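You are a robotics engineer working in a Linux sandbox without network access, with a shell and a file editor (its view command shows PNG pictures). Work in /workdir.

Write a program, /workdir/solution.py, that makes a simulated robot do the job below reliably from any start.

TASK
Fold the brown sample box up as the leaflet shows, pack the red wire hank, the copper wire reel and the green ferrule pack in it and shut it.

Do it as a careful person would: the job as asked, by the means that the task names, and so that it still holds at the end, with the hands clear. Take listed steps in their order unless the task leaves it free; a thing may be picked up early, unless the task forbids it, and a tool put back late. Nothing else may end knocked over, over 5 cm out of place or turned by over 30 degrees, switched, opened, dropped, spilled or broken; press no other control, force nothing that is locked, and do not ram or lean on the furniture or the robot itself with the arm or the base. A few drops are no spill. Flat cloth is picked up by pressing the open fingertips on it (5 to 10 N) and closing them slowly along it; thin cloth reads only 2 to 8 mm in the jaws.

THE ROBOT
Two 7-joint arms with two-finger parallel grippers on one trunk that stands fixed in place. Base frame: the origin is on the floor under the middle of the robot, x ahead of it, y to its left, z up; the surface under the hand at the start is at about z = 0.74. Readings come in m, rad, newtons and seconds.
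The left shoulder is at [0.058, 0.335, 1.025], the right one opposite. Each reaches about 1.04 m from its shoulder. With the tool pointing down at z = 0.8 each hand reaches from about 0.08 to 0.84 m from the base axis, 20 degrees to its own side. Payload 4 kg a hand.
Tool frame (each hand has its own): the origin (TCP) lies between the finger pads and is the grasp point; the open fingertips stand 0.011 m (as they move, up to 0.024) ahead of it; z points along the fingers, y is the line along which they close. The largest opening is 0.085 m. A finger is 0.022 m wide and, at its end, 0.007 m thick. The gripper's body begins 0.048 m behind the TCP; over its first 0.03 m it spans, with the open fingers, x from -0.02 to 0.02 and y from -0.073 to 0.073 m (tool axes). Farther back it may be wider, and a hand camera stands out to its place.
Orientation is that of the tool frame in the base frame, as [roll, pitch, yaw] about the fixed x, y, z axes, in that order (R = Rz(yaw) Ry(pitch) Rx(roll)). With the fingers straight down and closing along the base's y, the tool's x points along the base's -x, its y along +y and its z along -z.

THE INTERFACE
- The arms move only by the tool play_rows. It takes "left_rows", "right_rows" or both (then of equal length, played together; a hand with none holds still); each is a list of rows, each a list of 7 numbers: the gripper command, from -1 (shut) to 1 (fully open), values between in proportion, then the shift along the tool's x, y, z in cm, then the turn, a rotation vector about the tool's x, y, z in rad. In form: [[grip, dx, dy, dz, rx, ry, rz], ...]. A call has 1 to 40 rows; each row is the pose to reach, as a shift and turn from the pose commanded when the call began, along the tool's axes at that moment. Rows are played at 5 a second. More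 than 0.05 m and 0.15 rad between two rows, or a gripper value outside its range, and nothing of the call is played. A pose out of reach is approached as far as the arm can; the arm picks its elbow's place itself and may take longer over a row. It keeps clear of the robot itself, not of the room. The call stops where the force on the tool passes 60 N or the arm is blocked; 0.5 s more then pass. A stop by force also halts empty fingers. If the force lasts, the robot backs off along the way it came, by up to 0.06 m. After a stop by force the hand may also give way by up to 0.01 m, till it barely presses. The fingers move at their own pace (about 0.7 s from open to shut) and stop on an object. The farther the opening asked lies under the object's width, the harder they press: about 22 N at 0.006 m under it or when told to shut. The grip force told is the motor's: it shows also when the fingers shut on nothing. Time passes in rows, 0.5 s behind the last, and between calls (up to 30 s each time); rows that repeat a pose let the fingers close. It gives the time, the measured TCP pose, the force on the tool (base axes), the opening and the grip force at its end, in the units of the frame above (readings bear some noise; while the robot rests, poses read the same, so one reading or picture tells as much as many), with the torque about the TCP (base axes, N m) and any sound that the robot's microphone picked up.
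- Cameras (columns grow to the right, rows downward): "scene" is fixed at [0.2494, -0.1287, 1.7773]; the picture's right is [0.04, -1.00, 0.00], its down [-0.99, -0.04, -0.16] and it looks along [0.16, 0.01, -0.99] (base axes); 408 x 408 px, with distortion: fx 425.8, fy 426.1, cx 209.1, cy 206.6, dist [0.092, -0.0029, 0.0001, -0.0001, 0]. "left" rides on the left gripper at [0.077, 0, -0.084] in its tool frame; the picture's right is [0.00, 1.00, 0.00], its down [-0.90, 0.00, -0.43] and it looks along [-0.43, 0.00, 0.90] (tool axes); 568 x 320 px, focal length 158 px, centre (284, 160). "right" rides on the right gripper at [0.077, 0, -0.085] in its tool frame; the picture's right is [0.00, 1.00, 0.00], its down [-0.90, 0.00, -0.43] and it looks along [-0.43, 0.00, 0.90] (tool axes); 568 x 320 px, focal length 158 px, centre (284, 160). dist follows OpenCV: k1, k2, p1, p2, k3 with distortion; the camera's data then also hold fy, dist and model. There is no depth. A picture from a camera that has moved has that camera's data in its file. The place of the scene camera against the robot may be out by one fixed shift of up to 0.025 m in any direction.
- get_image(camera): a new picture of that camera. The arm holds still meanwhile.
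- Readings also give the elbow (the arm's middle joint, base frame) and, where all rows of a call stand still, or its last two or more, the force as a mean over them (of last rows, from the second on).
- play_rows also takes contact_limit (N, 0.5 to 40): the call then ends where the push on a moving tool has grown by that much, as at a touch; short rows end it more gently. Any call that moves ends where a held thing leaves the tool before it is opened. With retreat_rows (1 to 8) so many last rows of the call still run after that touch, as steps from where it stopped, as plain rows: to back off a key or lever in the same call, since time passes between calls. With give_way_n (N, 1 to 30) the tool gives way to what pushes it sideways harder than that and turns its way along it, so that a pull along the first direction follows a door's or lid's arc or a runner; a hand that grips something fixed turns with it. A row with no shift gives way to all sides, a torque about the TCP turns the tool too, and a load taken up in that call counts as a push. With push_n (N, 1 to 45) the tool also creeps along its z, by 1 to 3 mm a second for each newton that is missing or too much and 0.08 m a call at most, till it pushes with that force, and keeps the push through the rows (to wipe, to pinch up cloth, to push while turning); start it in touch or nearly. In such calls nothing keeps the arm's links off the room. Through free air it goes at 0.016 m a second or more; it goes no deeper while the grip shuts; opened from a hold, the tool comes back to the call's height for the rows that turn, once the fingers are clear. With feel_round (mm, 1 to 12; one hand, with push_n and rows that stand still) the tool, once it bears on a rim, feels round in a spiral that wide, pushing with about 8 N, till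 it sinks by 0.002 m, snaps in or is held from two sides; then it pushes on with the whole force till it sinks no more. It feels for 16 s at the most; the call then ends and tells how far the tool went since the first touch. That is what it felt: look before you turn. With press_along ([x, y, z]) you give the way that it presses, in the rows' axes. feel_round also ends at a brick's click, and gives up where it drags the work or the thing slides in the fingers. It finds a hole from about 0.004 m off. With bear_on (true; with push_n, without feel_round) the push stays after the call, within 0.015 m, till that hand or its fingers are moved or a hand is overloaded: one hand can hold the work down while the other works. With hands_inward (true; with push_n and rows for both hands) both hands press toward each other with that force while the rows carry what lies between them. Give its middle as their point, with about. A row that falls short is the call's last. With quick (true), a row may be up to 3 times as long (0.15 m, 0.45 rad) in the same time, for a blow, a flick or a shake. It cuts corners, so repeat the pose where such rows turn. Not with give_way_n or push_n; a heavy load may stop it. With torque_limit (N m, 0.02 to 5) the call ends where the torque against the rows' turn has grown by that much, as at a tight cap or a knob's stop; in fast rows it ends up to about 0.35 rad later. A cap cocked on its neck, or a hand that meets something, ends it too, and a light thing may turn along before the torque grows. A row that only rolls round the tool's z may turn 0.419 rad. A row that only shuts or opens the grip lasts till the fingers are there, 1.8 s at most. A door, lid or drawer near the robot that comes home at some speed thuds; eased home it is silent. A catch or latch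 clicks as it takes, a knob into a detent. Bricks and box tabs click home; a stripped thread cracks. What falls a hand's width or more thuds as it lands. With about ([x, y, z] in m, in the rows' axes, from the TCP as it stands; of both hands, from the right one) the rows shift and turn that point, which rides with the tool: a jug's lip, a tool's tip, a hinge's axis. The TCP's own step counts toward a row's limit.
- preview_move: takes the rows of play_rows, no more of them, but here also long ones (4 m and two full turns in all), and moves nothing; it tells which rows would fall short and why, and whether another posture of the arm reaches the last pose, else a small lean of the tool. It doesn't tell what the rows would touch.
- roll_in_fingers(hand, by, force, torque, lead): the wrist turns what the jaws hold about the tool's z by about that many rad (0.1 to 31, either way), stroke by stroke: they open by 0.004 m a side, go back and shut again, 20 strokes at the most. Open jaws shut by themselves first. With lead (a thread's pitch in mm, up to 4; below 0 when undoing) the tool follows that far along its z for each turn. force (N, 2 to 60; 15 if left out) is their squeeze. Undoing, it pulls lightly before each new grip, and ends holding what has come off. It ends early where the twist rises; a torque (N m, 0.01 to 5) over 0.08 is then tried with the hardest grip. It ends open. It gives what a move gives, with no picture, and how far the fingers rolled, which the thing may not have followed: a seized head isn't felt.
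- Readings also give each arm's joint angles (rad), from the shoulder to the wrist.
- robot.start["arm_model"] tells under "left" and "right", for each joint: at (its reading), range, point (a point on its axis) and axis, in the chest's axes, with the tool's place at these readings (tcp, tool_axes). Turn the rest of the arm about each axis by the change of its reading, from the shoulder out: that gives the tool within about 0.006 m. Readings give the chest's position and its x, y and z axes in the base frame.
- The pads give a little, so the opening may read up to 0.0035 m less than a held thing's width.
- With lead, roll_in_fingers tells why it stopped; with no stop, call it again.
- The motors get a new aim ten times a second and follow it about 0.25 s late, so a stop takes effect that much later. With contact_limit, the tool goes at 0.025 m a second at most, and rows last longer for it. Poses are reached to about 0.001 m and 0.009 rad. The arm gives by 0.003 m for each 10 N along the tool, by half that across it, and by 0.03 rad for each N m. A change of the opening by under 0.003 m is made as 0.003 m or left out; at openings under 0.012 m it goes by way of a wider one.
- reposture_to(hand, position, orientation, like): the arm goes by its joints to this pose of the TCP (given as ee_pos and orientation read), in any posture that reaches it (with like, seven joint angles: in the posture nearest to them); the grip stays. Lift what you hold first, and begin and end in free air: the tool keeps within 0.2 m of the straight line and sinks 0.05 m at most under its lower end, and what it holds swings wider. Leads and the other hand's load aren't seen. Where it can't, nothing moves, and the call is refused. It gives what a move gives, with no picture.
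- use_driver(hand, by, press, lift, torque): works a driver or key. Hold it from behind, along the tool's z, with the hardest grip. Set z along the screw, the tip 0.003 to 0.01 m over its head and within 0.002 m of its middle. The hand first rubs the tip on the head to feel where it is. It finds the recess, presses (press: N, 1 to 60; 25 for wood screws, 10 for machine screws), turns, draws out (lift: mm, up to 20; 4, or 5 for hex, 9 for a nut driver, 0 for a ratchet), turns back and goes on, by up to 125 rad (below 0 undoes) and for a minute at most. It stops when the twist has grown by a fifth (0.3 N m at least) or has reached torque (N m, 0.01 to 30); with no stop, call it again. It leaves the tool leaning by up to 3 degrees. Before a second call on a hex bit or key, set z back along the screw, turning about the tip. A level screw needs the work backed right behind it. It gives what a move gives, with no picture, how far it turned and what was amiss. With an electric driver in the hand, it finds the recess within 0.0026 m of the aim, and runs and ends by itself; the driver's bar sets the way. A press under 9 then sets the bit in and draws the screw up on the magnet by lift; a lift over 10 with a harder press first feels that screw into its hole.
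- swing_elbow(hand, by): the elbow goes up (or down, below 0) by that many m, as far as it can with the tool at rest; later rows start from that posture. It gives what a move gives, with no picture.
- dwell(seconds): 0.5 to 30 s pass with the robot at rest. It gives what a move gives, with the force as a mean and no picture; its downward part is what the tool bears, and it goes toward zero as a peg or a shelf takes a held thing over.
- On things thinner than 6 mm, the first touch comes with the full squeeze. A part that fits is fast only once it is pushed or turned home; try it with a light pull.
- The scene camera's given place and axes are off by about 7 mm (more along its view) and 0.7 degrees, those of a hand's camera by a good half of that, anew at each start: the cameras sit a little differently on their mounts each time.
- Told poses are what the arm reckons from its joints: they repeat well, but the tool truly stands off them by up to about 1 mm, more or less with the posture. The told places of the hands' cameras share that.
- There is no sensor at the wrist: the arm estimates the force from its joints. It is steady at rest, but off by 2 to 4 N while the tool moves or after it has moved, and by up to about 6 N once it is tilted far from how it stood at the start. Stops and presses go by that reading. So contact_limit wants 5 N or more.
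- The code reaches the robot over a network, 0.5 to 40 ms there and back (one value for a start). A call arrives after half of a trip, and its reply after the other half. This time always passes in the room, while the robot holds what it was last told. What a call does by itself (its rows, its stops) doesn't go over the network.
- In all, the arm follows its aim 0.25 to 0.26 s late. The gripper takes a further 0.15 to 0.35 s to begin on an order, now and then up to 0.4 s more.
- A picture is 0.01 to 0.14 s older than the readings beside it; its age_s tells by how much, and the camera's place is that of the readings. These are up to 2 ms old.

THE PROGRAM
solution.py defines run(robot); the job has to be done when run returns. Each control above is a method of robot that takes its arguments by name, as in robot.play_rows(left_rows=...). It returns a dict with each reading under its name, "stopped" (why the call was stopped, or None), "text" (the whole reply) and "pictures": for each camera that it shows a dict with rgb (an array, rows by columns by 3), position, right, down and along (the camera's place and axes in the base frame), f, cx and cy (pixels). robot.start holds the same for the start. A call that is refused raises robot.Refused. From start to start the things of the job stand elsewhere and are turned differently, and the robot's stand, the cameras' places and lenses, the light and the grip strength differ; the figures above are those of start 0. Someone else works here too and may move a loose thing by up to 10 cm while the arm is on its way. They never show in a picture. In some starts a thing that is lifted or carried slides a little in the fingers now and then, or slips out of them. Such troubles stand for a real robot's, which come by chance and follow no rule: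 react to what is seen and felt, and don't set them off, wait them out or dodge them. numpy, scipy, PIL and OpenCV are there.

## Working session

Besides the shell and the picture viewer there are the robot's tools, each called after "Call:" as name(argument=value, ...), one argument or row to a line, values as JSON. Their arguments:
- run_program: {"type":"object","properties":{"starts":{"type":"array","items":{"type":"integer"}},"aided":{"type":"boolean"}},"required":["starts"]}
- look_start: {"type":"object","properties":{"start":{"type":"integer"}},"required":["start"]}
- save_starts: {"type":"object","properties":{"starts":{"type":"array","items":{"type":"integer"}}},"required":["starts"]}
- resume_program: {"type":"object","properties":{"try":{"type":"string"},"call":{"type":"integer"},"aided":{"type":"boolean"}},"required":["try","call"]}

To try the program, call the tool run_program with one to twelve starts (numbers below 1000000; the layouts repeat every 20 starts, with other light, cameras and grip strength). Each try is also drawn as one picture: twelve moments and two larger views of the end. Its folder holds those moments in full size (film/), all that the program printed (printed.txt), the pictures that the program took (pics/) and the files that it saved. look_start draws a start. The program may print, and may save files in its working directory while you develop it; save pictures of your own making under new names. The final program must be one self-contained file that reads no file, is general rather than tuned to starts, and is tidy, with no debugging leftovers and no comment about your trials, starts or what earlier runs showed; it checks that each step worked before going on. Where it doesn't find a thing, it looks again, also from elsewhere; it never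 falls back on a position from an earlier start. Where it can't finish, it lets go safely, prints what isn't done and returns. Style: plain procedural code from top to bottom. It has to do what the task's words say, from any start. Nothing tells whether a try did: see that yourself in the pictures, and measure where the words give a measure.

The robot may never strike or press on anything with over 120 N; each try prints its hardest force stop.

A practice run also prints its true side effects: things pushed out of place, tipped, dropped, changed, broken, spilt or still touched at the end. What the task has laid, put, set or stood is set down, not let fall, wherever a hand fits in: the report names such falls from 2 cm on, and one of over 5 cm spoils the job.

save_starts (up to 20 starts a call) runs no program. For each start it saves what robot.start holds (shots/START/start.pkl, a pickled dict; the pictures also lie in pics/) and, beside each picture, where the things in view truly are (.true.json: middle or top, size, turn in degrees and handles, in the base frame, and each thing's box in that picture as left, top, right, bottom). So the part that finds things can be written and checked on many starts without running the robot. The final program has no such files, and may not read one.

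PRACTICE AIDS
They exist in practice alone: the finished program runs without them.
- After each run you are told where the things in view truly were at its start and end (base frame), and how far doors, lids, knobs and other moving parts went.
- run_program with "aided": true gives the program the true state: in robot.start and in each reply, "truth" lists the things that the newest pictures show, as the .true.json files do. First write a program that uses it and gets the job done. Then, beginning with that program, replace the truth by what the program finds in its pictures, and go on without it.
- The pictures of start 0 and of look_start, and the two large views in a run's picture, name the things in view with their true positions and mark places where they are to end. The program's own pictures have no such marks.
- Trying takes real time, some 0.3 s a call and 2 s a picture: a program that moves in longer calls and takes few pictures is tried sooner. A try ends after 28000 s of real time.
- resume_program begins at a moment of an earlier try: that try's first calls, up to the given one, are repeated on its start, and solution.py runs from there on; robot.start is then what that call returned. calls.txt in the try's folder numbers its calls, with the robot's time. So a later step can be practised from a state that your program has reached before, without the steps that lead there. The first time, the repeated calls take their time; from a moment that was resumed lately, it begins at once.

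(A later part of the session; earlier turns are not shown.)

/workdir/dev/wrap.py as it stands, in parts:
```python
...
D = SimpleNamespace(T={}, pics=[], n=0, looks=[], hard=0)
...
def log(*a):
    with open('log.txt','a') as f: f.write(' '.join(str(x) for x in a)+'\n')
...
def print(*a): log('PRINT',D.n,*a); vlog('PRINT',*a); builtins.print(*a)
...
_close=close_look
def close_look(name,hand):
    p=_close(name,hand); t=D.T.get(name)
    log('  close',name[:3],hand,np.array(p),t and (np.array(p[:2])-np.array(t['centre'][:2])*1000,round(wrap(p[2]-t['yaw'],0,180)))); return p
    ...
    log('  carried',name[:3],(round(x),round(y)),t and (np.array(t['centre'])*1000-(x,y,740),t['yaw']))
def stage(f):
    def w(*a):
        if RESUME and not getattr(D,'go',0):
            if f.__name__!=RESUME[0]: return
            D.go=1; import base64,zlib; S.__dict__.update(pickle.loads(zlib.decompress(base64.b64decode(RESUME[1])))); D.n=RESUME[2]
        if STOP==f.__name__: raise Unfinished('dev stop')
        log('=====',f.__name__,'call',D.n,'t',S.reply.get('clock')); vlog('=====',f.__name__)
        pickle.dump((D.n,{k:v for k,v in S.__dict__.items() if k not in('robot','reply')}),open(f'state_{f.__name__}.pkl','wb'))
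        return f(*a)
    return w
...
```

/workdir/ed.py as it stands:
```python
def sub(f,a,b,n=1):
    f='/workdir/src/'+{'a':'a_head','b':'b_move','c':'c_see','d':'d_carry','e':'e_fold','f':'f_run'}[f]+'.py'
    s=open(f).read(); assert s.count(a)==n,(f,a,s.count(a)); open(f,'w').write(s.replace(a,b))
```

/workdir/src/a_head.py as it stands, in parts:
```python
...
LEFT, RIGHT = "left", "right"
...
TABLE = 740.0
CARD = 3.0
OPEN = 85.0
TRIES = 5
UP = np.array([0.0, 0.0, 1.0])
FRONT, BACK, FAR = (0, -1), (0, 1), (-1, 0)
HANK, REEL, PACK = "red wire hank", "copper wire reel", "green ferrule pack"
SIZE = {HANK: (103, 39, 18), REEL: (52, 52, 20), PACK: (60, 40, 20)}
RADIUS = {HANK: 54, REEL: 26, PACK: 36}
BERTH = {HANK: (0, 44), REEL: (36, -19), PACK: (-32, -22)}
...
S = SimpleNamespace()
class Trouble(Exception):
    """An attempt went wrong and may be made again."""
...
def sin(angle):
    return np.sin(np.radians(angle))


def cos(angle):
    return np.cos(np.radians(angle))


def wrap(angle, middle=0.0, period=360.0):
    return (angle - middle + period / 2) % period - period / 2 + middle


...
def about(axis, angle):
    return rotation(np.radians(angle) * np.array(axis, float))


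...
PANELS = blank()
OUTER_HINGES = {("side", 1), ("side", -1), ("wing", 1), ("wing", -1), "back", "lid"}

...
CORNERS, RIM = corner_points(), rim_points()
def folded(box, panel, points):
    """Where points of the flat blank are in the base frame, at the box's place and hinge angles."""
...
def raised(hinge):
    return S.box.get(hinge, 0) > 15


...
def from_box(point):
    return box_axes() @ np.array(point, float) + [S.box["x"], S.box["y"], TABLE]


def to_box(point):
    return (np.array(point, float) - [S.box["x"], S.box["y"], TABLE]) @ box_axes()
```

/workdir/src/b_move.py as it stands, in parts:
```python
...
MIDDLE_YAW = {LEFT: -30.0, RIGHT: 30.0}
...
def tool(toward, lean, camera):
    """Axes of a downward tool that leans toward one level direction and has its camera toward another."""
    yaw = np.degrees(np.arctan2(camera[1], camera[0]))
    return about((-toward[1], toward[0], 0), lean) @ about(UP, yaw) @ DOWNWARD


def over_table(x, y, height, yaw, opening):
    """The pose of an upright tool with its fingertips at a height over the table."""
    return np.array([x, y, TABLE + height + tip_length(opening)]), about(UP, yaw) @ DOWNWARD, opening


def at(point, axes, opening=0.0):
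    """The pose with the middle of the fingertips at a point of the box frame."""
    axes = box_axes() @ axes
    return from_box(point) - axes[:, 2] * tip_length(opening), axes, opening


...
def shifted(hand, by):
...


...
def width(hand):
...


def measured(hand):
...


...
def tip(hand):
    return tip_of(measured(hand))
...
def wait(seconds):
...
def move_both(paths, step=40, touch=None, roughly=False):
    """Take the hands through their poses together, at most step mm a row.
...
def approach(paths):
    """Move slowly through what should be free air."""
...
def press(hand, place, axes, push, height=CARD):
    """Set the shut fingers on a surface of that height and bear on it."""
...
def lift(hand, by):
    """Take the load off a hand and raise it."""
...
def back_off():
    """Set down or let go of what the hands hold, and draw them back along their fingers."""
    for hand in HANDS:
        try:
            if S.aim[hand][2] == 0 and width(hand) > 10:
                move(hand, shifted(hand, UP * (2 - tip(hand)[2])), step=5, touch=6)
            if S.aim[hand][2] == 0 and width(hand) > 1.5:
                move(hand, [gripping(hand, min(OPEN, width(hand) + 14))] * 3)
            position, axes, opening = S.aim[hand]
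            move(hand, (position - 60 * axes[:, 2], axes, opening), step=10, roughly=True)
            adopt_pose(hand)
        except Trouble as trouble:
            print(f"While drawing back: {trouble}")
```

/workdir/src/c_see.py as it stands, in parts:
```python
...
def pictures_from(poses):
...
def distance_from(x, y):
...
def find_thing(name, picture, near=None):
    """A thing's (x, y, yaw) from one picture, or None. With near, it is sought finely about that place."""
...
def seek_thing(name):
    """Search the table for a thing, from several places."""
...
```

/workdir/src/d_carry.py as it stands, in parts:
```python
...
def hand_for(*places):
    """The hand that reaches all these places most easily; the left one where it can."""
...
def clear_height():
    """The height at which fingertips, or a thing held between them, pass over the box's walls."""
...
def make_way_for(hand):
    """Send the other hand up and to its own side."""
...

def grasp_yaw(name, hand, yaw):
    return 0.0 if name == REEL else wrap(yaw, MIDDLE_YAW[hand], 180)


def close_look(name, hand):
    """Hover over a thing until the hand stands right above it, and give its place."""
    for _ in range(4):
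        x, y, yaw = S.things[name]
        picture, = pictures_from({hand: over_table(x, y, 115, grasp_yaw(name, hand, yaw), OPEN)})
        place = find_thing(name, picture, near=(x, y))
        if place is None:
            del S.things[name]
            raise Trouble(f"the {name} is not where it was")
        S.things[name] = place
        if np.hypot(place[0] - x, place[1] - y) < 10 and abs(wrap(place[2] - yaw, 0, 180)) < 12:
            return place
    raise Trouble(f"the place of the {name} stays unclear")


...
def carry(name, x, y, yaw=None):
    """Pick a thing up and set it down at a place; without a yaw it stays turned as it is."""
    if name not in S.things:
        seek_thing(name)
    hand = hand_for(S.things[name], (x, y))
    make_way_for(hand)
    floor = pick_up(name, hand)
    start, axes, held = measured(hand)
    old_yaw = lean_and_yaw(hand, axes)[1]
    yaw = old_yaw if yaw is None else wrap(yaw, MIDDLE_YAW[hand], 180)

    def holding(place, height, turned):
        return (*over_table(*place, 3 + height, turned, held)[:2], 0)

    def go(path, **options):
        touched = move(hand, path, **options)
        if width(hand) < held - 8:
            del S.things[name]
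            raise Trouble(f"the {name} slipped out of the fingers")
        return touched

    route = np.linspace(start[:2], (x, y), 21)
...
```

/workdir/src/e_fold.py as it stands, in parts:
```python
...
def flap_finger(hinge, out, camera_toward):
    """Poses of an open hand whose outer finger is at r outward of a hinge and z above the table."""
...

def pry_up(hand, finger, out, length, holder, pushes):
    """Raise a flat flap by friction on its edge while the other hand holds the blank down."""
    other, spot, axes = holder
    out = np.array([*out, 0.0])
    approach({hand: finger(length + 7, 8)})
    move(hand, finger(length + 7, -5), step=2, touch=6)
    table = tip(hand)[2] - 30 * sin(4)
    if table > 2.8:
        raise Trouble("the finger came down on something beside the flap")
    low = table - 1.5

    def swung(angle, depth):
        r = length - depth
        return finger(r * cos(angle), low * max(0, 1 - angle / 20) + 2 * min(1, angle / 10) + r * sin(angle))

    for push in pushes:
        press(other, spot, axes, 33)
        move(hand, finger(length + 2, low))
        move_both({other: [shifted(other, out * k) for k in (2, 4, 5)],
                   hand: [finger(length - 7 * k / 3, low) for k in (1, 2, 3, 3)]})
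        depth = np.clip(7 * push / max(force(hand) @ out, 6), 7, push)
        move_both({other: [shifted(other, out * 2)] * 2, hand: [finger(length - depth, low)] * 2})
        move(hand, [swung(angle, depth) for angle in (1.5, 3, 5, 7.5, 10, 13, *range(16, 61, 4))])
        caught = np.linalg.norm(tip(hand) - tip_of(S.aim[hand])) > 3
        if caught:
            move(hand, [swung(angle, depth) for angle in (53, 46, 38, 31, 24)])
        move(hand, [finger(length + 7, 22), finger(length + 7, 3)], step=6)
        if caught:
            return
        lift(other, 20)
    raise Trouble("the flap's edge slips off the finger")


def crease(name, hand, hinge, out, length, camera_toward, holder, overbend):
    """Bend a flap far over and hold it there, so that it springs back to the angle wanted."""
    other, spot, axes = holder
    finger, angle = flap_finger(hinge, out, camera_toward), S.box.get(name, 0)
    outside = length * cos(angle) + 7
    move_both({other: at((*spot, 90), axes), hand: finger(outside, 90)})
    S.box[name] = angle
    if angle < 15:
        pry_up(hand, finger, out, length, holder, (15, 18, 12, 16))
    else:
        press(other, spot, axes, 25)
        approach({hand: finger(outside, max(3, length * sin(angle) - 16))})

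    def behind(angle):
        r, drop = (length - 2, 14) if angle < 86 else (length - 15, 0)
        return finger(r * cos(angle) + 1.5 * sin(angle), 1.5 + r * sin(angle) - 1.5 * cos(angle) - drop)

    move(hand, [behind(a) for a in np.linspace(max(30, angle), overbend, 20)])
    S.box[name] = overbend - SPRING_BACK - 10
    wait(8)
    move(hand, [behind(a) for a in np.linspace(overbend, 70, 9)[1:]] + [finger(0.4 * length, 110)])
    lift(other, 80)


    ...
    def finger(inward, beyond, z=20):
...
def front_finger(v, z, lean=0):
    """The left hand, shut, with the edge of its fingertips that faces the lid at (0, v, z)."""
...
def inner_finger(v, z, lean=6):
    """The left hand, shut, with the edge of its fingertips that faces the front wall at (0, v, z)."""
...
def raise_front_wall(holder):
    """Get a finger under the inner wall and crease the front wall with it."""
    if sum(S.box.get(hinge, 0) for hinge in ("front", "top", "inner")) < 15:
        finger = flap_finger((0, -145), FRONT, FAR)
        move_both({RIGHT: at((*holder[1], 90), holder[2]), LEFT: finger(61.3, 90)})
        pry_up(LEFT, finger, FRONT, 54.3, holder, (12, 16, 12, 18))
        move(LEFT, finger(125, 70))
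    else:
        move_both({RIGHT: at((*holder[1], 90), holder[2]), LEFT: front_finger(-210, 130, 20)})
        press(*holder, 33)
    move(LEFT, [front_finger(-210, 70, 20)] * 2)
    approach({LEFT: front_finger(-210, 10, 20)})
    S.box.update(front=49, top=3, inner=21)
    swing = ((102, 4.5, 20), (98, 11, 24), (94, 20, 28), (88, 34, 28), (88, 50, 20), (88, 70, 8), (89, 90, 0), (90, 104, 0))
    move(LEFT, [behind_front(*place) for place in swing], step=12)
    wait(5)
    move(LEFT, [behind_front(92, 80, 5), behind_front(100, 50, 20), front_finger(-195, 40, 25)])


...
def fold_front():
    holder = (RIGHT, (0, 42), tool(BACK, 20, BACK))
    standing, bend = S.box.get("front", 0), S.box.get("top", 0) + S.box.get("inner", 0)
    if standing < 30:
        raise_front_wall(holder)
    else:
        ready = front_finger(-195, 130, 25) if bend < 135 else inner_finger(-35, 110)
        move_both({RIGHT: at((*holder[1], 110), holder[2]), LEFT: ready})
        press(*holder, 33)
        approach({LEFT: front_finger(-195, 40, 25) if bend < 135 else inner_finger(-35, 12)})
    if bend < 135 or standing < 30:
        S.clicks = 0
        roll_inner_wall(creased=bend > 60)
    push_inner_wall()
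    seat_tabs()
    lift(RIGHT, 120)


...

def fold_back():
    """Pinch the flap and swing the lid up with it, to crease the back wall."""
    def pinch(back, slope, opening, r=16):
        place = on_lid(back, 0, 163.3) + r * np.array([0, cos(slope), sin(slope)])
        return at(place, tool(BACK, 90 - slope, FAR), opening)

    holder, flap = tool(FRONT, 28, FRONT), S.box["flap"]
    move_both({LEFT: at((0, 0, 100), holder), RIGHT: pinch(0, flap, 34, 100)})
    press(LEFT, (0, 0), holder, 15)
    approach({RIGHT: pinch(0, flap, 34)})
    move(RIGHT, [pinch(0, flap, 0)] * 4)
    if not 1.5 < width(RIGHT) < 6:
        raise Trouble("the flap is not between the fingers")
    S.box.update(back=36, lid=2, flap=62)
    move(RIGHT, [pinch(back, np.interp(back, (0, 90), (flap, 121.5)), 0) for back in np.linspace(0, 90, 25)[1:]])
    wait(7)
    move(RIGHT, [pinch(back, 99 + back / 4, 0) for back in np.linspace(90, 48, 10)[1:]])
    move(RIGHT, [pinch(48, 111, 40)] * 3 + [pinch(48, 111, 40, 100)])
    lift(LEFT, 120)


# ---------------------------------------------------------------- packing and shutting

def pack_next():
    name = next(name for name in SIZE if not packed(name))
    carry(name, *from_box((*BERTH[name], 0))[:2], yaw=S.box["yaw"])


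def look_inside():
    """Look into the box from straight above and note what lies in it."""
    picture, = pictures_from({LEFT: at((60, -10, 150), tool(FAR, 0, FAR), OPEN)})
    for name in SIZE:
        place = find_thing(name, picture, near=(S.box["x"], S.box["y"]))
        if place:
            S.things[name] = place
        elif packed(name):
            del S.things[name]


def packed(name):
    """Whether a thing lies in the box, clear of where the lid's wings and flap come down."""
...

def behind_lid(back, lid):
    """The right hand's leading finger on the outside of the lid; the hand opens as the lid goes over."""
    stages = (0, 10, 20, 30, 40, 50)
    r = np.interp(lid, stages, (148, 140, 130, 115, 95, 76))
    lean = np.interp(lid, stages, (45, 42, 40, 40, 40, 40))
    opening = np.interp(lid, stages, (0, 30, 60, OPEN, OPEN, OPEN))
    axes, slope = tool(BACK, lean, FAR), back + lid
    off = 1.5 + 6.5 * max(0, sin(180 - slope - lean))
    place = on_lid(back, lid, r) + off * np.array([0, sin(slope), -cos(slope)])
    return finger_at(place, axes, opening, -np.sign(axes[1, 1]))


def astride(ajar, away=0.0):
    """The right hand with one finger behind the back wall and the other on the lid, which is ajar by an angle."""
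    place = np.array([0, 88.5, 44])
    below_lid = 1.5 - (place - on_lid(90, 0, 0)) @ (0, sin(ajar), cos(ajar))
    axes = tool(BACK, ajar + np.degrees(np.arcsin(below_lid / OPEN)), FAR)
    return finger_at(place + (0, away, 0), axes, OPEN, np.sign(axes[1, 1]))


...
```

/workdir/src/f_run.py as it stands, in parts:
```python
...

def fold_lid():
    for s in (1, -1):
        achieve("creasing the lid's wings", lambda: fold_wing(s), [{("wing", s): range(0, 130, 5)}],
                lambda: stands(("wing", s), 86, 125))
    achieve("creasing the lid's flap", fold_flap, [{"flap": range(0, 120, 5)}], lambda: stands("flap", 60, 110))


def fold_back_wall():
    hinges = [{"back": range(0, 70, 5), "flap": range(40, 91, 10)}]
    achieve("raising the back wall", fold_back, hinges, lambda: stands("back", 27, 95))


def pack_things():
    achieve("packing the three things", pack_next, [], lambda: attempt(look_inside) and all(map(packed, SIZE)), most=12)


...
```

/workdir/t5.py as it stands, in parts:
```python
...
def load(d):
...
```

```bash
cd /workdir; ls runs/045_start28/pics | grep png | tr '\n' ' ' | cut -c1-900; python3 - <<'E'
import pickle,cv2,numpy as np
d=pickle.load(open('/workdir/runs/045_start28/data.pkl','rb'))
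P={p['n']:p for p in d['pics']}; print(list(P)[20:50])
ims=[cv2.resize(P[n]['rgb'][:,84:484,::-1],None,fx=1.8,fy=1.8,interpolation=cv2.INTER_CUBIC) for n in (361,365)]
cv2.imwrite('/workdir/v.png',np.hstack(ims))
E
```

```text
000_left.png 000_right.png 000_scene.png 006_left.png 007_right.png 009_left.png 010_right.png 013_left.png 014_right.png 018_left.png 019_right.png 023_left.png 039_left.png 040_right.png 044_left.png 046_left.png 060_left.png 061_right.png 074_left.png 075_right.png 087_left.png 088_right.png 115_left.png 116_right.png 142_left.png 143_right.png 156_left.png 157_right.png 170_left.png 171_right.png 184_left.png 185_right.png 197_left.png 198_right.png 255_left.png 256_right.png 280_left.png 281_right.png 305_left.png 306_right.png 329_left.png 330_right.png 349_left.png 350_right.png 354_left.png 367_left.png 368_right.png 370_left.png 374_left.png 386_left.png 387_right.png 389_left.png 393_left.png 395_left.png 407_left.png 408_right.png 410_left.png 414_left.png 421_left.png 422_right.png 424_left.png 429_left.png 436_left.png 437_right.png 439_left.png 443_left.png 450_left.png 451
[93, 115, 116, 127, 128, 139, 140, 151, 152, 163, 164, 216, 217, 239, 240, 262, 263, 285, 286, 303, 304, 308, 320, 321, 323, 327, 338, 339, 341, 345]
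```

View /workdir/v.png

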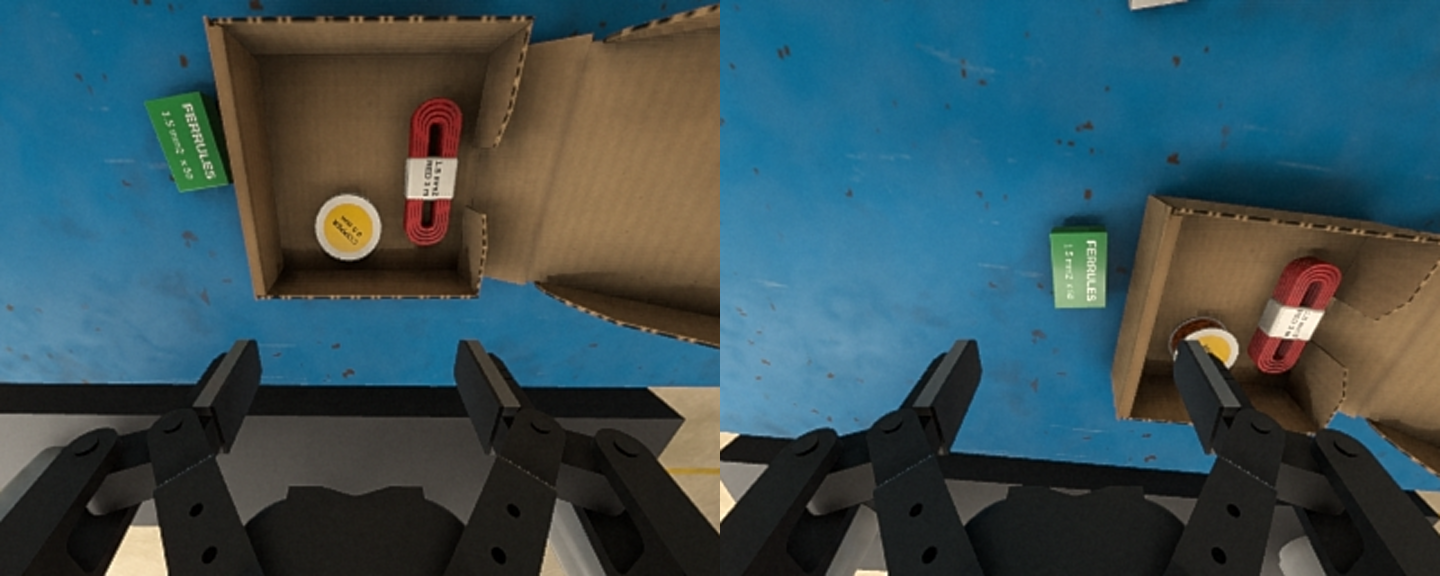

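```bash
cd /workdir; python3 - <<'E'
from ed import sub
s=open('src/d_carry.py').read()
a=s.index('def grasp_yaw'); b=s.index('    start, axes, held = measured(hand)')
new='''def obstacles(name):
    """Points on the edges of the box and of the other things, with their heights over the table."""
    points = [folded(S.box, *RIM[:2]) - TABLE * UP]
    ring = np.array([(cos(angle), sin(angle), 0) for angle in range(0, 360, 6)])
    for other, (x, y, yaw) in S.things.items():
        if other != name:
            outline = ring if other == REEL else ring / np.abs(ring).max(axis=1, keepdims=True)
            points.append((outline * SIZE[other] / 2) @ about(UP, -yaw) + (x, y, SIZE[other][2]))
    points = np.vstack(points)
    return points[points[:, 2] > 10]


def finger_room(points, x, y, yaw, opening):
    """How far upright fingers, with their tips at height zero, stay from these points."""
    along, across, height = ((points - (x, y, 0)) @ about(UP, yaw)).T
    room = np.maximum(np.abs(along) - np.interp(height, (20, 56), (11, 18)),
                      np.abs(across) - opening / 2 - np.minimum(6 + 0.5 * height, 29))
    return room[height > 0].min(initial=99)


def best_grasp(name, hand, place, points):
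    """The room round the fingers, up to 6 mm, and the yaw and opening that give it."""
    x, y, yaw = place
    yaws = sorted(range(-75, 91, 15), key=abs) if name == REEL else [yaw]
    grasps = itertools.product((SIZE[name][1] + 20, SIZE[name][1] + 11), wrap(np.array(yaws), MIDDLE_YAW[hand], 180))
    return max(((min(finger_room(points, x, y, yaw, opening), 6), yaw, opening) for opening, yaw in grasps),
               key=lambda grasp: grasp[0])


def free_place(name, hand, points):
    """The nearest place, in a straight way from a thing, where the fingers fit round it; or None."""
    *start, yaw = S.things[name]

    def gap(place):
        return np.hypot(*(points[:, :2] - place).T).min()

    for distance, angle in itertools.product(range(10, 91, 10), range(0, 360, 15)):
        way = np.linspace(start, np.add(start, (distance * cos(angle), distance * sin(angle))), 8)
        passable = min(map(gap, way)) > min(gap(start) - 1, RADIUS[name])
        on_table = distance_from(*way[-1])[~S.room].min() > RADIUS[name]
        if passable and on_table and best_grasp(name, hand, (*way[-1], yaw), points)[0] == 6:
            return tuple(way[-1])
    return None


def drag(name, hand, points, x, y):
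    """Draw a thing to a place under the shut fingertips."""
    *start, turned = S.things[name]
    above = points - SIZE[name][2] * UP
    yaw = max(MIDDLE_YAW[hand] + np.array(sorted(range(-75, 91, 15), key=abs)),
              key=lambda yaw: min(finger_room(above, *start, yaw, 0), finger_room(above, x, y, yaw, 0), 8))
    move(hand, [over_table(*start, height, yaw, 0) for height in (115, clear_height())])
    if not move(hand, over_table(*start, 10, yaw, 0), step=5, touch=7):
        raise Trouble(f"the {name} is not under the fingers")
    height = tip(hand)[2] - 2
    move(hand, [over_table(*place, height, yaw, 0) for place in (start, start, (x, y))], step=6)
    S.things[name] = (x, y, turned)
    lift(hand, 100)


def close_look(name, hand):
    """Note a thing's place from a picture taken straight above it."""
    for _ in range(4):
        x, y, yaw = S.things[name]
        yaw = 0 if name == REEL else wrap(yaw, MIDDLE_YAW[hand], 180)
        pose = over_table(x - CAMERA_OUT * cos(yaw), y - CAMERA_OUT * sin(yaw), 115, yaw, OPEN)
        place = find_thing(name, pictures_from({hand: pose})[0], near=(x, y))
        if place is None:
            del S.things[name]
            raise Trouble(f"the {name} is not where it was")
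        S.things[name] = place
        if np.hypot(place[0] - x, place[1] - y) < 20:
            return
    raise Trouble(f"the place of the {name} stays unclear")


def pick_up(name, hand, yaw, opening):
    """Grip a thing, and tell the height of what it lies on."""
    (x, y, _), breadth = S.things[name], SIZE[name][1]
    floor = CARD if np.abs(to_box((x, y, 0))[:2]).max() < 82 else 0
    move(hand, [over_table(x, y, height, yaw, opening) for height in (100, clear_height())])
    if move(hand, over_table(x, y, floor + 4, yaw, opening), step=5, touch=9) and tip(hand)[2] > floor + 9:
        raise Trouble(f"a finger came down on something beside the {name}")
    position, axes, _ = over_table(x, y, floor + 3, yaw, breadth)
    move(hand, [(position, axes, 0)] * 4)
    del S.things[name]
    if not 12 < width(hand) < breadth + 8:
        raise Trouble(f"the {name} is not in the fingers")
    return floor


def carry(name, x, y, yaw=None):
    """Pick a thing up and set it down at a place; without a yaw it stays turned as it is.

    A thing that leaves no room for the fingers is only drawn free.
    """
    if name not in S.things:
        seek_thing(name)
    hand = hand_for(S.things[name], (x, y))
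    make_way_for(hand)
    close_look(name, hand)
    points = obstacles(name)
    room, *grasp = best_grasp(name, hand, S.things[name], points)
    if room < 0:
        drag(name, hand, points, *(free_place(name, hand, points) or (x, y)))
        return
    floor = pick_up(name, hand, *grasp)
'''
s=s[:a]+new+s[b:]
open('src/d_carry.py','w').write(s)
sub('d','''            del S.things[name]
            raise Trouble(f"the {name} slipped out''','''            raise Trouble(f"the {name} slipped out''')
sub('d','''        touched = move(hand, path, **options)
''','''        move(hand, path, **options)
''')
sub('d','''        return touched
''','')
sub('a','TRIES = 5\n','CAMERA_OUT = 77.0\nTRIES = 5\n')
sub('b','''        try:
            if S.aim[hand][2] == 0 and width(hand) > 10:
''','''        try:
            move(hand, [S.aim[hand]] * 3, roughly=True)
            if S.aim[hand][2] == 0 and width(hand) > 10:
''')
sub('e','''    name = next(name for name in SIZE if not packed(name))
    carry(name, *from_box((*BERTH[name], 0))[:2], yaw=S.box["yaw"])
''','''    name = next(name for name in SIZE if not (packed(name) and in_berth(name)))
    carry(name, *from_box((*BERTH[name], 0))[:2], yaw=S.box["yaw"])
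    if packed(name):
        del S.things[name]
''')
sub('e','''        elif packed(name):
            del S.things[name]
''','')
sub('e','''def behind_lid(back, lid):''','''def in_berth(name):
    """Whether a thing lies so that it leaves room for the next ones."""
    x, y, yaw = S.things[name]
    askew = name == HANK and abs(wrap(yaw - S.box["yaw"], 0, 180)) > 9
    return np.hypot(*(to_box((x, y, 0))[:2] - BERTH[name])) < 8 and not askew


def behind_lid(back, lid):''')
sub('e','''def pack_next():
''','''def pack_next():
    """Put the next thing in its berth. It counts as packed only once it is seen there."""
''')
# prying: press deeper on retries
sub('e','''    low = table - 1.5

    def swung(angle, depth):
        r = length - depth
        return finger(r * cos(angle), low * max(0, 1 - angle / 20) + 2 * min(1, angle / 10) + r * sin(angle))

    for push in pushes:
''','''
    def swung(angle, depth):
        r = length - depth
        return finger(r * cos(angle), low * max(0, 1 - angle / 20) + 2 * min(1, angle / 10) + r * sin(angle))

    for push, low in zip(pushes, table - np.array([2.2, 3.5, 5, 3])):
''')
w=open('dev/wrap.py').read()
w=w.replace("p=_close(name,hand); t=D.T.get(name)","_close(name,hand); p=S.things[name]; t=D.T.get(name)")
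w=w.replace("def stage(f):","""_drag=drag
def drag(name,hand,points,x,y):
    p=to_box((*S.things[name][:2],0)); _drag(name,hand,points,x,y); t=D.T.get(name)
    log('TEXT dragged',name[:3],p[:2],'to',to_box((x,y,0))[:2],t and (to_box(np.array(t['centre'])*1000),t['yaw']))
def stage(f):""")
open('dev/wrap.py','w').write(w)
open('dev/drop.py','w').write('''
_move=move
DROPS={HANK:[(-10,-58,20)],REEL:[(20,-52,0)],PACK:[(-25,-125,10),(25,-30,30)]}
def move(hand,path,**o):
    import sys
    f=sys._getframe(1)
    if f.f_code.co_name=='go' and o.get('step')==20 and DROPS.get(f.f_locals['name']):
        u,v,a=DROPS[f.f_locals['name']].pop(0); x,y,_=from_box((u,v,0))
        p=over_table(x,y,75,wrap(S.box['yaw']+a,MIDDLE_YAW[hand],180),40)
        _move(hand,[shifted(hand,40*UP),(p[0],p[1],0)],step=20); _move(hand,[(p[0],p[1],70)]*3); _move(hand,[(p[0],p[1],0)])
        raise Trouble('dev drop')
    return _move(hand,path,**o)
''')
E
./mk from=045_28:pack_things x=drop
```

```text
resume /workdir/runs/045_start28 call 304
```

Call:
resume_program(
  try="045_start28",
  call=304,
  aided=true,
)

```text
start 28: the program ran to its end; ended at 995 s after 214 calls; force stops 0; side effects: none; picture: runs/046_start28/film.png
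truly, at the start (base frame, m): brown sample box middle [0.485, -0.161, 0.741], turned -171.0 degrees; red wire hank middle [0.555, 0.08, 0.749], turned 102.0 degrees; brown sample box inside top [0.486, -0.163, 0.743], turned -171.0 degrees; copper wire reel middle [0.572, 0.196, 0.75], turned 42.0 degrees; green ferrule pack middle [0.439, 0.112, 0.75], turned -161.0 degrees; brown sample box back wall middle [0.503, -0.273, 0.741], turned to -0.0 degrees (shut 90.0, open 0.0); brown sample box lid middle [0.521, -0.38, 0.741], turned to 0.0 degrees (shut 90.0, open 0.0); brown sample box right back ear middle [0.397, -0.29, 0.741], turned to 0.0 degrees (shut 90.0, open 0.0); brown sample box inner wall middle [0.458, 0.009, 0.741], turned to -0.0 degrees (shut 90.0, open 0.0); brown sample box left back ear middle [0.61, -0.255, 0.741], turned to 0.0 degrees (shut 90.0, open 0.0); brown sample box right lid wing middle [0.425, -0.399, 0.741], turned to 0.0 degrees (shut 90.0, open 0.0); brown sample box left lid wing middle [0.617, -0.367, 0.741], turned to 0.0 degrees (shut 90.0, open 0.0); brown sample box wall top middle [0.462, -0.02, 0.741], turned to -0.0 degrees (shut 90.0, open 0.0); brown sample box left front ear middle [0.574, -0.033, 0.741], turned to -0.0 degrees (shut 90.0, open 0.0); brown sample box right side middle [0.378, -0.178, 0.741], turned to -0.0 degrees (shut 90.0, open 0.0); brown sample box left side middle [0.592, -0.144, 0.741], turned to -0.0 degrees (shut 90.0, open 0.0)
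truly, at the end (base frame, m): brown sample box wall top middle [0.435, 0.019, 0.795], turned to 88.3 degrees (shut 90.0, open 0.0); brown sample box lid middle [0.437, -0.072, 0.794], turned to 92.4 degrees (shut 90.0, open 0.0); brown sample box lid flap middle [0.436, 0.011, 0.772], turned to 87.3 degrees (shut 90.0, open 0.0); brown sample box front wall middle [0.435, 0.022, 0.768], turned to 89.5 degrees (shut 90.0, open 0.0); brown sample box inner wall middle [0.435, 0.015, 0.769], turned to 90.9 degrees (shut 90.0, open 0.0); brown sample box back wall middle [0.439, -0.152, 0.768], turned to 87.6 degrees (shut 90.0, open 0.0); brown sample box right lid wing middle [0.361, -0.07, 0.774], turned to 91.6 degrees (shut 90.0, open 0.0); brown sample box left side middle [0.519, -0.063, 0.768], turned to 89.9 degrees (shut 90.0, open 0.0); brown sample box right side middle [0.356, -0.066, 0.768], turned to 89.9 degrees (shut 90.0, open 0.0); leaflet middle [0.759, -0.125, 0.873], turned -76.0 degrees
truly, parts that move: brown sample box back wall turns from 90 (shut) to 0 (open) degrees: -0 at the start, -0.2 to 90.5 on the way, 87.6 at the end; brown sample box lid turns from 90 (shut) to 0 (open) degrees: 0 at the start, -0.7 to 92.4 on the way, 92.4 at the end; brown sample box right back ear turns from 90 (shut) to 0 (open) degrees: 0 at the start, -61.1 to 155.8 on the way, 89.6 at the end; brown sample box inner wall turns from 90 (shut) to 0 (open) degrees: -0 at the start, -0 to 108.6 on the way, 90.9 at the end; brown sample box left back ear turns from 90 (shut) to 0 (open) degrees: 0 at the start, -68 to 157.3 on the way, 89.5 at the end; brown sample box right lid wing turns from 90 (shut) to 0 (open) degrees: 0 at the start, 0 to 154.7 on the way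, 91.6 at the end; brown sample box left lid wing turns from 90 (shut) to 0 (open) degrees: 0 at the start, 0 to 159.7 on the way, 94.7 at the end; brown sample box wall top turns from 90 (shut) to 0 (open) degrees: -0 at the start, -0 to 95.1 on the way, 88.3 at the end
Trying again: dev drop
Trying again: stopped in row 7 (left hand): the held thing left the tool; the commanded pose is now the measured one
Trying again: dev drop
Trying again: dev drop
The box is folded, packed and shut.
```

```bash
cd /workdir; ./lg 046_28 200; grep "drag:" runs/046_start28/verbose.txt | sed 's/  */ /g;s/; the comm.*//' | cut -c1-170
```

```text
/workdir/runs/046_start28
===== pack_things call 304 t 607.3
 close red left [676.5 234.9 102.5] (array([ 0.5, -0.1]), 1)
PRINT 315 Trying again: dev drop
look(1s) n=323 q=[0.99, 0.99] box [436.7 -66.4 181.4] err [-0.2 -0.5 0. ] front=89/90 top=87/88 inner=93/91 back=31/36 lid=7/-0 flap=48/63 s+=91/90 w+=93/92 e+-=89/90 e++=95/92 s-=90/90 w-=96/95 e--=9
 close red left [454.3 -20.6 10. ] (array([-1.7, 1.4]), 0)
TEXT dragged red [-18.8 -45.3] to [-10.3 -16.5] (array([-11.7, -16.1, 22. ]), -170.0)
 carried red (438, -110) (array([10.3, 60.4, 22. ]), -170.0)
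look(1s) n=338 q=[0.99, 0.99] box [437. -66.1 181.3] err [ 0.1 -0.2 -0. ] greerr[ 0. -15.] rederr[-0. -7.]
 close red left [446.5 -50.1 11.3] (array([-1.5, -0.1]), 1)
 carried red (438, -110) (array([ 2. , -0.9, 22. ]), -179.0)
look(1s) n=356 q=[0.97, 0.98] box [437.7 -65.6 181.2] err [ 0.9 0.3 -0.2] greerr[ 2. -13.] rederr[ -3. -10.]
 close cop left [570.6 196. 0. ] (array([-1.4, -0. ]), -42)
 TEXT 367 carry:842 stopped in row 7 (left hand): the held thing left the tool; the commanded pose is now the measured one
PRINT 367 Trying again: stopped in row 7 (left hand): the held thing left the tool; the commanded pose is now the measured one
look(1s) n=375 q=[0.99, 0.99] box [436.8 -66.5 181.2] err [-0.1 -0.6 -0.1] greerr[ 0. -13.] rederr[ -2. -11.]
 close cop left [545.6 161.2 0. ] (array([-1.4, 0.2]), -44)
 carried cop (400, -48) (array([ 1.7, 0.3, 13. ]), 45.0)
look(1s) n=393 q=[0.99, 0.99] box [437. -66.5 181.3] err [ 0.1 -0.6 -0. ] greerr[ 1. -14.] rederr[ -2. -10.]
 close gre left [440.9 249.1 19.5] (array([-1.1, 0.1]), 0)
PRINT 406 Trying again: dev drop
look(1s) n=414 q=[0.96, 0.96] box [436.6 -65.8 181.4] err [-0.2 0.1 0.1] rederr[ -2. -10.]
 close gre left [460.8 59.3 11.3] (array([-1.2, -0.7]), 0)
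TEXT dragged gre [ -27.3 -124.4] to [ -28.1 -154.4] (array([ -29.2, -152.1, 10. ]), -168.0)
 carried gre (468, -43) (array([ -6.1, 130. , 10. ]), -168.0)
look(1s) n=428 q=[0.99, 0.99] box [436.6 -66.2 181.4] err [-0.2 -0.3 0.1] rederr[ -2. -10.]
 close gre left [461.1 86.6 11.8] (array([-0.9, -0.4]), 0)
PRINT 441 Trying again: dev drop
look(1s) n=449 q=[0.99, 0.99] box [437. -66.5 181.3] err [ 0.1 -0.6 -0. ] rederr[ -2. -10.] greerr[ -3. -12.]
 close gre left [409.7 -37. 32.9] (array([-1.3, -0. ]), 0)
TEXT dragged gre [ 26.6 -30.1] to [-32. -22.] (array([ -4.6, -27.4, 27. ]), -145.0)
 carried gre (468, -44) (array([-27.5, 4.8, 27. ]), -145.0)
look(1s) n=463 q=[0.99, 0.99] box [436.9 -65.9 181.4] err [ 0.1 -0. 0. ] rederr[ -2. -10.] greerr[ 0. -8.]
 close gre left [440.9 -41.1 32. ] (array([-0.1, -2.1]), -3)
 carried gre (468, -43) (array([-3.4, 0.2, 13. ]), -179.0)
look(1s) n=481 q=[0.99, 0.99] box [437. -66.1 181.3] err [ 0.2 -0.2 -0. ] rederr[ -2. -10.]
===== shut_box call 483 t None
look(2s) n=518 q=[0.98, 0.98] box [437.3 -65.4 181.5] err [0.1 0.7 0.3] back=86/88 lid=90/92 flap=88/87 e-+=92/90 rederr[-4. -4.]
PRINT 518 The box is folded, packed and shut.
END 518 None {'flap': 87.3, 'top': 88.3, 'w+': 91.6, 'front': 89.5, 'inner': 90.9, 'lid': 92.4, 'e--': 89.6, 'e+-': 89.6, 'w-': 94.7, 's-': 89.9, 's+': 89.9, 'back': 87.6, 'e++': 89.6, 'e-+': 89.5}
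 red [-1.5 45.7 22. ]
 cop [ 34.8 -17.3 13. ]
 gre [-28.3 -20.6 13. ]
330 653.4 drag:769<drag:1486 l [-18.5 -44.8 71.4] F[0.7 0.9 0.8] w0.0 
331 655.7 drag:770<drag:1486 l [-19. -45.1 40.5] F[-1. -1. 1.3] w0.0 stopped in row 9 (left hand): the force on the tool changed by as much as was asked
332 657.6 drag:773<drag:1486 l [-10.4 -16.9 40.5] F[-1.9 -2.2 2.3] w0.0 
333 659.0 lift:349<drag:775 l [-11. -16.9 141.1] F[-1.6 0.4 -0.6] w0.0 
421 822.8 drag:769<drag:1486 l [ -26.8 -123.8 70.8] F[ 0.1 -0.7 -0.9] w0.0 
422 825.9 drag:770<drag:1486 l [ -27.3 -124.2 18.6] F[-0.4 -0.3 2.5] w0.0 stopped in row 13 (left hand): the force on the tool changed by as much as was asked
423 827.9 drag:773<drag:1486 l [ -28.2 -151.9 18.5] F[0.2 1.8 5.9] w0.0 
424 829.2 lift:349<drag:775 l [ -27.9 -152. 119.5] F[-1.4 -1.2 0.7] w0.0 
456 882.9 drag:769<drag:1486 l [ 26.1 -29.9 71.3] F[-1.2 0. 0.3] w0.0 
457 885.1 drag:770<drag:1486 l [ 26.6 -30. 41.6] F[ 1. -0.1 2. ] w0.0 stopped in row 9 (left hand): the force on the tool changed by as much as was asked
458 888.0 drag:773<drag:1486 l [-31.8 -22.4 39.1] F[ 0.6 -1.6 1.5] w0.0 
459 889.4 lift:349<drag:775 l [-31.2 -22.6 139. ] F[ 0.7 -0.3 -1.2] w0.0 
```

```bash
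cd /workdir; python3 - <<'E'
import cv2,glob,numpy as np
fs=sorted(glob.glob('runs/002_start0/pics/0[0-2]*_right.png'))[1:]
ims=[cv2.imread(f) for f in fs[:9]]
print(fs)
cv2.imwrite('v.png',np.vstack([np.hstack(ims[i:i+3]) for i in (0,3,6)]))
E
```

```text
['runs/002_start0/pics/002_right.png', 'runs/002_start0/pics/004_right.png', 'runs/002_start0/pics/006_right.png', 'runs/002_start0/pics/009_right.png', 'runs/002_start0/pics/011_right.png', 'runs/002_start0/pics/013_right.png', 'runs/002_start0/pics/016_right.png', 'runs/002_start0/pics/018_right.png', 'runs/002_start0/pics/020_right.png']
```

View /workdir/v.png

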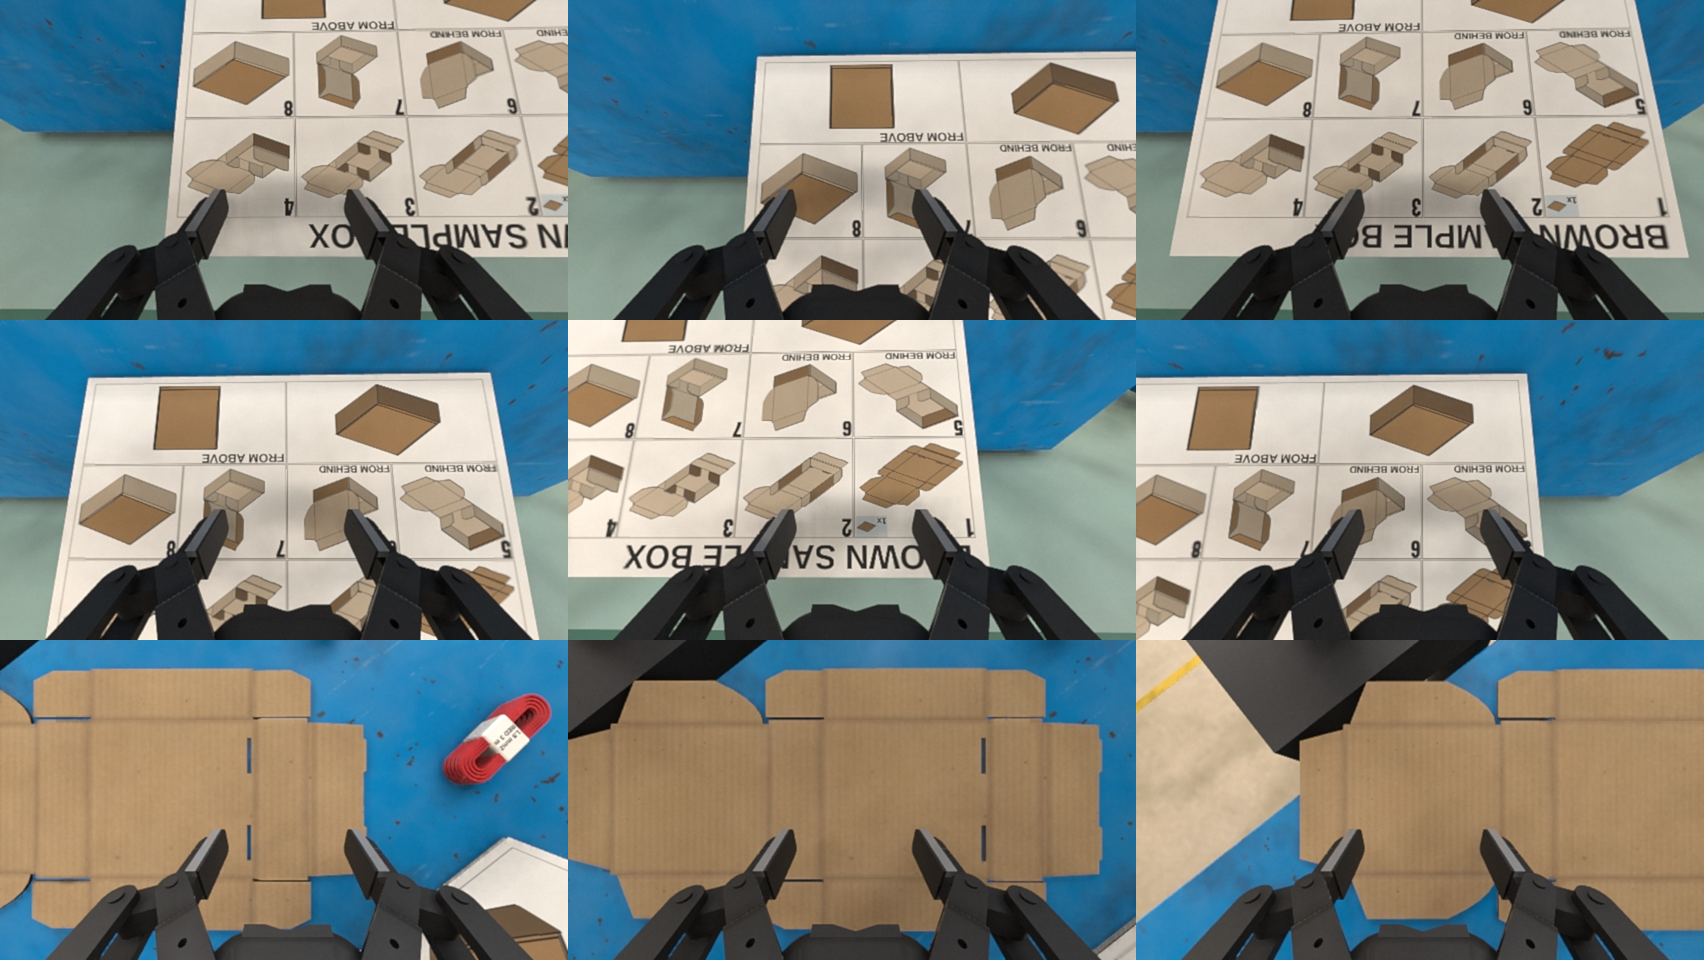

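```bash
cd /workdir; rm -rf src_old; cp -r src src_old; python3 - <<'E'
from ed import sub
s=open('src/e_fold.py').read()
a=s.index('def fold_back():'); b=s.index('# ---------------------------------------------------------------- packing and shutting')
a2=s.index('def behind_lid(back, lid):'); b2=s.index('def astride(')
behind=s[a2:b2]
s=s[:a]+behind+'''def fold_back():
    """Get a finger under the flap and stand the back wall up by the lid."""
    def under_flap(r, angle, lean):
        return at((0, 84.9 + r * cos(angle), r * sin(angle)), tool(BACK, lean, FAR))

    if not raised("flap"):
        holder, finger = (LEFT, (0, 175), tool(FRONT, 18, FRONT)), flap_finger((0, 301.1), BACK, FAR)
        hold_down(holder, {RIGHT: finger(52, 90)}, 90)
        pry_up(RIGHT, finger, BACK, 45, holder)
        move_both({LEFT: shifted(LEFT, 90 * UP), RIGHT: finger(115, 70)})
    hold_down((LEFT, (0, 0), tool(FRONT, 28, FRONT)), {RIGHT: under_flap(300, 16, 25)}, 100)
    approach({RIGHT: under_flap(284, 1.3, 25)})
    S.box.update(back=36, lid=0, flap=22)
    path = [under_flap(*place) for place in ((252, 1.6, 28), (243, 5, 35), (228, 12, 42))]
    move(RIGHT, path + [behind_lid(back, 0) for back in range(20, 91, 10)], step=15)
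    wait(7)
    move(RIGHT, [behind_lid(back, 0) for back in range(80, 19, -10)], step=20)
    move(RIGHT, shifted(RIGHT, (0, 104, 42)))
    lift(LEFT, 120)


'''+s[b:a2]+s[b2:]
open('src/e_fold.py','w').write(s)
sub('e','''def pry_up(hand, finger, out, length, holder, pushes):
    """Raise a flat flap by friction on its edge while the other hand holds the blank down."""
''','''def hold_down(holder, ready, height):
    """Bring one hand to its ready pose, and let the holder (hand, spot, axes) come down on the card."""
    hand, spot, axes = holder
    move_both({hand: at((*spot, height), axes), **ready})
    press(*holder, 33)


def pry_up(hand, finger, out, length, holder, pushes=(15, 18, 12, 16)):
    """Raise a flat flap by friction on its edge while the other hand holds the card down."""
''')
sub('e','''    other, spot, axes = holder
    out = np.array''','''    other, out = holder[0], np.array''')
sub('e','''        press(other, spot, axes, 33)
        move(hand, finger(length + 2, low))''','''        move(hand, finger(length + 2, low))''')
sub('e','''        lift(other, 20)
    raise Trouble("the flap's''','''        lift(other, 12)
        press(*holder, 33)
    raise Trouble("the flap's''')
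sub('e','''    other, spot, axes = holder
    finger, angle = flap_finger(hinge, out, camera_toward), S.box.get(name, 0)
    outside = length * cos(angle) + 7
    move_both({other: at((*spot, 90), axes), hand: finger(outside, 90)})
    S.box[name] = angle
    if angle < 15:
        pry_up(hand, finger, out, length, holder, (15, 18, 12, 16))
    else:
        press(other, spot, axes, 25)
''','''    finger, angle = flap_finger(hinge, out, camera_toward), S.box.setdefault(name, 0)
    outside, height = length * cos(angle) + 7, 200 if raised("back") else 100
    hold_down(holder, {hand: finger(outside, height)}, height)
    move(hand, finger(outside, 70), step=20)
    if not raised(name):
        pry_up(hand, finger, out, length, holder)
    else:
''')
sub('e','''[finger(0.4 * length, 110)])
    lift(other, 80)''','''[finger(0.4 * length, height)])
    lift(holder[0], height)''')
sub('e','''        move_both({RIGHT: at((*holder[1], 90), holder[2]), LEFT: finger(61.3, 90)})
''','''        hold_down(holder, {LEFT: finger(61.3, 90)}, 90)
''')
sub('e','''        move_both({RIGHT: at((*holder[1], 90), holder[2]), LEFT: front_finger(-210, 130, 20)})
        press(*holder, 33)
''','''        hold_down(holder, {LEFT: front_finger(-210, 130, 20)}, 90)
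''')
sub('e','''        ready = front_finger(-195, 130, 25) if bend < 135 else inner_finger(-35, 110)
        move_both({RIGHT: at((*holder[1], 110), holder[2]), LEFT: ready})
        press(*holder, 33)
''','''        hold_down(holder, {LEFT: front_finger(-195, 130, 25) if bend < 135 else inner_finger(-35, 110)}, 110)
''')
sub('a',', "back", "lid"}',', "back"}')
s=open('src/f_run.py').read()
a=s.index('def fold_lid():'); b=s.index('def fold_back_wall():'); c=s.index('def pack_things():')
s=s[:a]+s[b:c]+s[a:b]+s[c:]
s=s.replace('''        fold_lid()
        fold_back_wall()
''','''        fold_back_wall()
        fold_lid()
''').replace('"flap": range(40, 91, 10)}]','"lid": (0, 20), "flap": range(0, 61, 20)}]')
open('src/f_run.py','w').write(s)
E
cp runs/045_start29/state_fold_lid.pkl runs/045_start29/state_fold_back_wall.pkl
./mk from=045_29:fold_back_wall
```

```text
resume /workdir/runs/045_start29 call 215
```

Call:
resume_program(
  try="045_start29",
  call=215,
  aided=true,
)

```text
start 29: the program ran to its end; ended at 686 s after 113 calls; force stops 0; side effects: none; picture: runs/047_start29/film.png
truly, at the start (base frame, m): brown sample box middle [0.425, -0.169, 0.741], turned -158.0 degrees; red wire hank middle [0.664, 0.032, 0.749], turned -90.0 degrees; brown sample box inside top [0.425, -0.171, 0.743], turned -158.0 degrees; copper wire reel middle [0.51, 0.098, 0.75], turned 94.0 degrees; green ferrule pack middle [0.389, 0.187, 0.75], turned 75.0 degrees; brown sample box left back ear middle [0.567, -0.233, 0.741], turned to 0.0 degrees (shut 90.0, open 0.0); brown sample box left side middle [0.525, -0.129, 0.741], turned to -0.0 degrees (shut 90.0, open 0.0); brown sample box back wall middle [0.467, -0.274, 0.741],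 turned to -0.0 degrees (shut 90.0, open 0.0); brown sample box left lid wing middle [0.599, -0.341, 0.741], turned to 0.0 degrees (shut 90.0, open 0.0); brown sample box lid middle [0.508, -0.374, 0.741], turned to 0.0 degrees (shut 90.0, open 0.0); brown sample box right back ear middle [0.367, -0.314, 0.741], turned to 0.0 degrees (shut 90.0, open 0.0); brown sample box left front ear middle [0.483, -0.024, 0.741], turned to -0.0 degrees (shut 90.0, open 0.0); brown sample box right side middle [0.324, -0.21, 0.741], turned to -0.0 degrees (shut 90.0, open 0.0); brown sample box front wall middle [0.382, -0.064, 0.741], turned to -0.0 degrees (shut 90.0, open 0.0); brown sample box wall top middle [0.371, -0.036, 0.741], turned to -0.0 degrees (shut 90.0, open 0.0); brown sample box right lid wing middle [0.418, -0.414, 0.741], turned to 0.0 degrees (shut 90.0, open 0.0)
truly, at the end (base frame, m): brown sample box middle [0.436, -0.046, 0.741], turned -178.0 degrees; red wire hank middle [0.664, 0.032, 0.749], turned -90.0 degrees; brown sample box inside top [0.436, -0.048, 0.743], turned -178.0 degrees; copper wire reel middle [0.581, 0.172, 0.75], turned 94.0 degrees; green ferrule pack middle [0.389, 0.246, 0.75], turned 75.0 degrees; brown sample box wall top middle [0.433, 0.037, 0.795], turned to 89.2 degrees (shut 90.0, open 0.0); brown sample box front wall middle [0.433, 0.04, 0.768], turned to 89.5 degrees (shut 90.0, open 0.0); brown sample box inner wall middle [0.433, 0.033, 0.768], turned to 90.0 degrees (shut 90.0, open 0.0); brown sample box left side middle [0.518, -0.043, 0.768], turned to 89.9 degrees (shut 90.0, open 0.0); brown sample box right side middle [0.355, -0.049, 0.768], turned to 89.9 degrees (shut 90.0, open 0.0); brown sample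 box lid middle [0.445, -0.268, 0.742], turned to -0.2 degrees (shut 90.0, open 0.0); brown sample box lid flap middle [0.448, -0.36, 0.761], turned to 60.6 degrees (shut 90.0, open 0.0); brown sample box left back ear middle [0.491, -0.127, 0.768], turned to 91.5 degrees (shut 90.0, open 0.0); brown sample box right back ear middle [0.387, -0.129, 0.768], turned to 94.0 degrees (shut 90.0, open 0.0); brown sample box back wall middle [0.44, -0.16, 0.742], turned to 0.1 degrees (shut 90.0, open 0.0); brown sample box left lid wing middle [0.542, -0.267, 0.742], turned to 0.3 degrees (shut 90.0, open 0.0)
truly, parts that move: brown sample box left back ear turns from 90 (shut) to 0 (open) degrees: 0 at the start, -59.2 to 155.6 on the way, 91.5 at the end; brown sample box left side turns from 90 (shut) to 0 (open) degrees: -0 at the start, -0 to 155.2 on the way, 89.9 at the end; brown sample box back wall turns from 90 (shut) to 0 (open) degrees: -0 at the start, -0.1 to 0.6 on the way, 0.1 at the end; brown sample box left lid wing turns from 90 (shut) to 0 (open) degrees: 0 at the start, 0 to 0.5 on the way, 0.3 at the end; brown sample box lid turns from 90 (shut) to 0 (open) degrees: 0 at the start, -0.6 to 0.1 on the way, -0.2 at the end; brown sample box right back ear turns from 90 (shut) to 0 (open) degrees: 0 at the start, -52.4 to 159.1 on the way, 94 at the end; brown sample box left front ear turns from 90 (shut) to 0 (open) degrees: -0 at the start, -59.3 to 158.5 on the way, 89.6 at the end; brown sample box right side turns from 90 (shut) to 0 (open) degrees: -0 at the start, -0 to 153.1 on the way, 89.9 at the end
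Not done: raising the back wall, and the steps after it.
```

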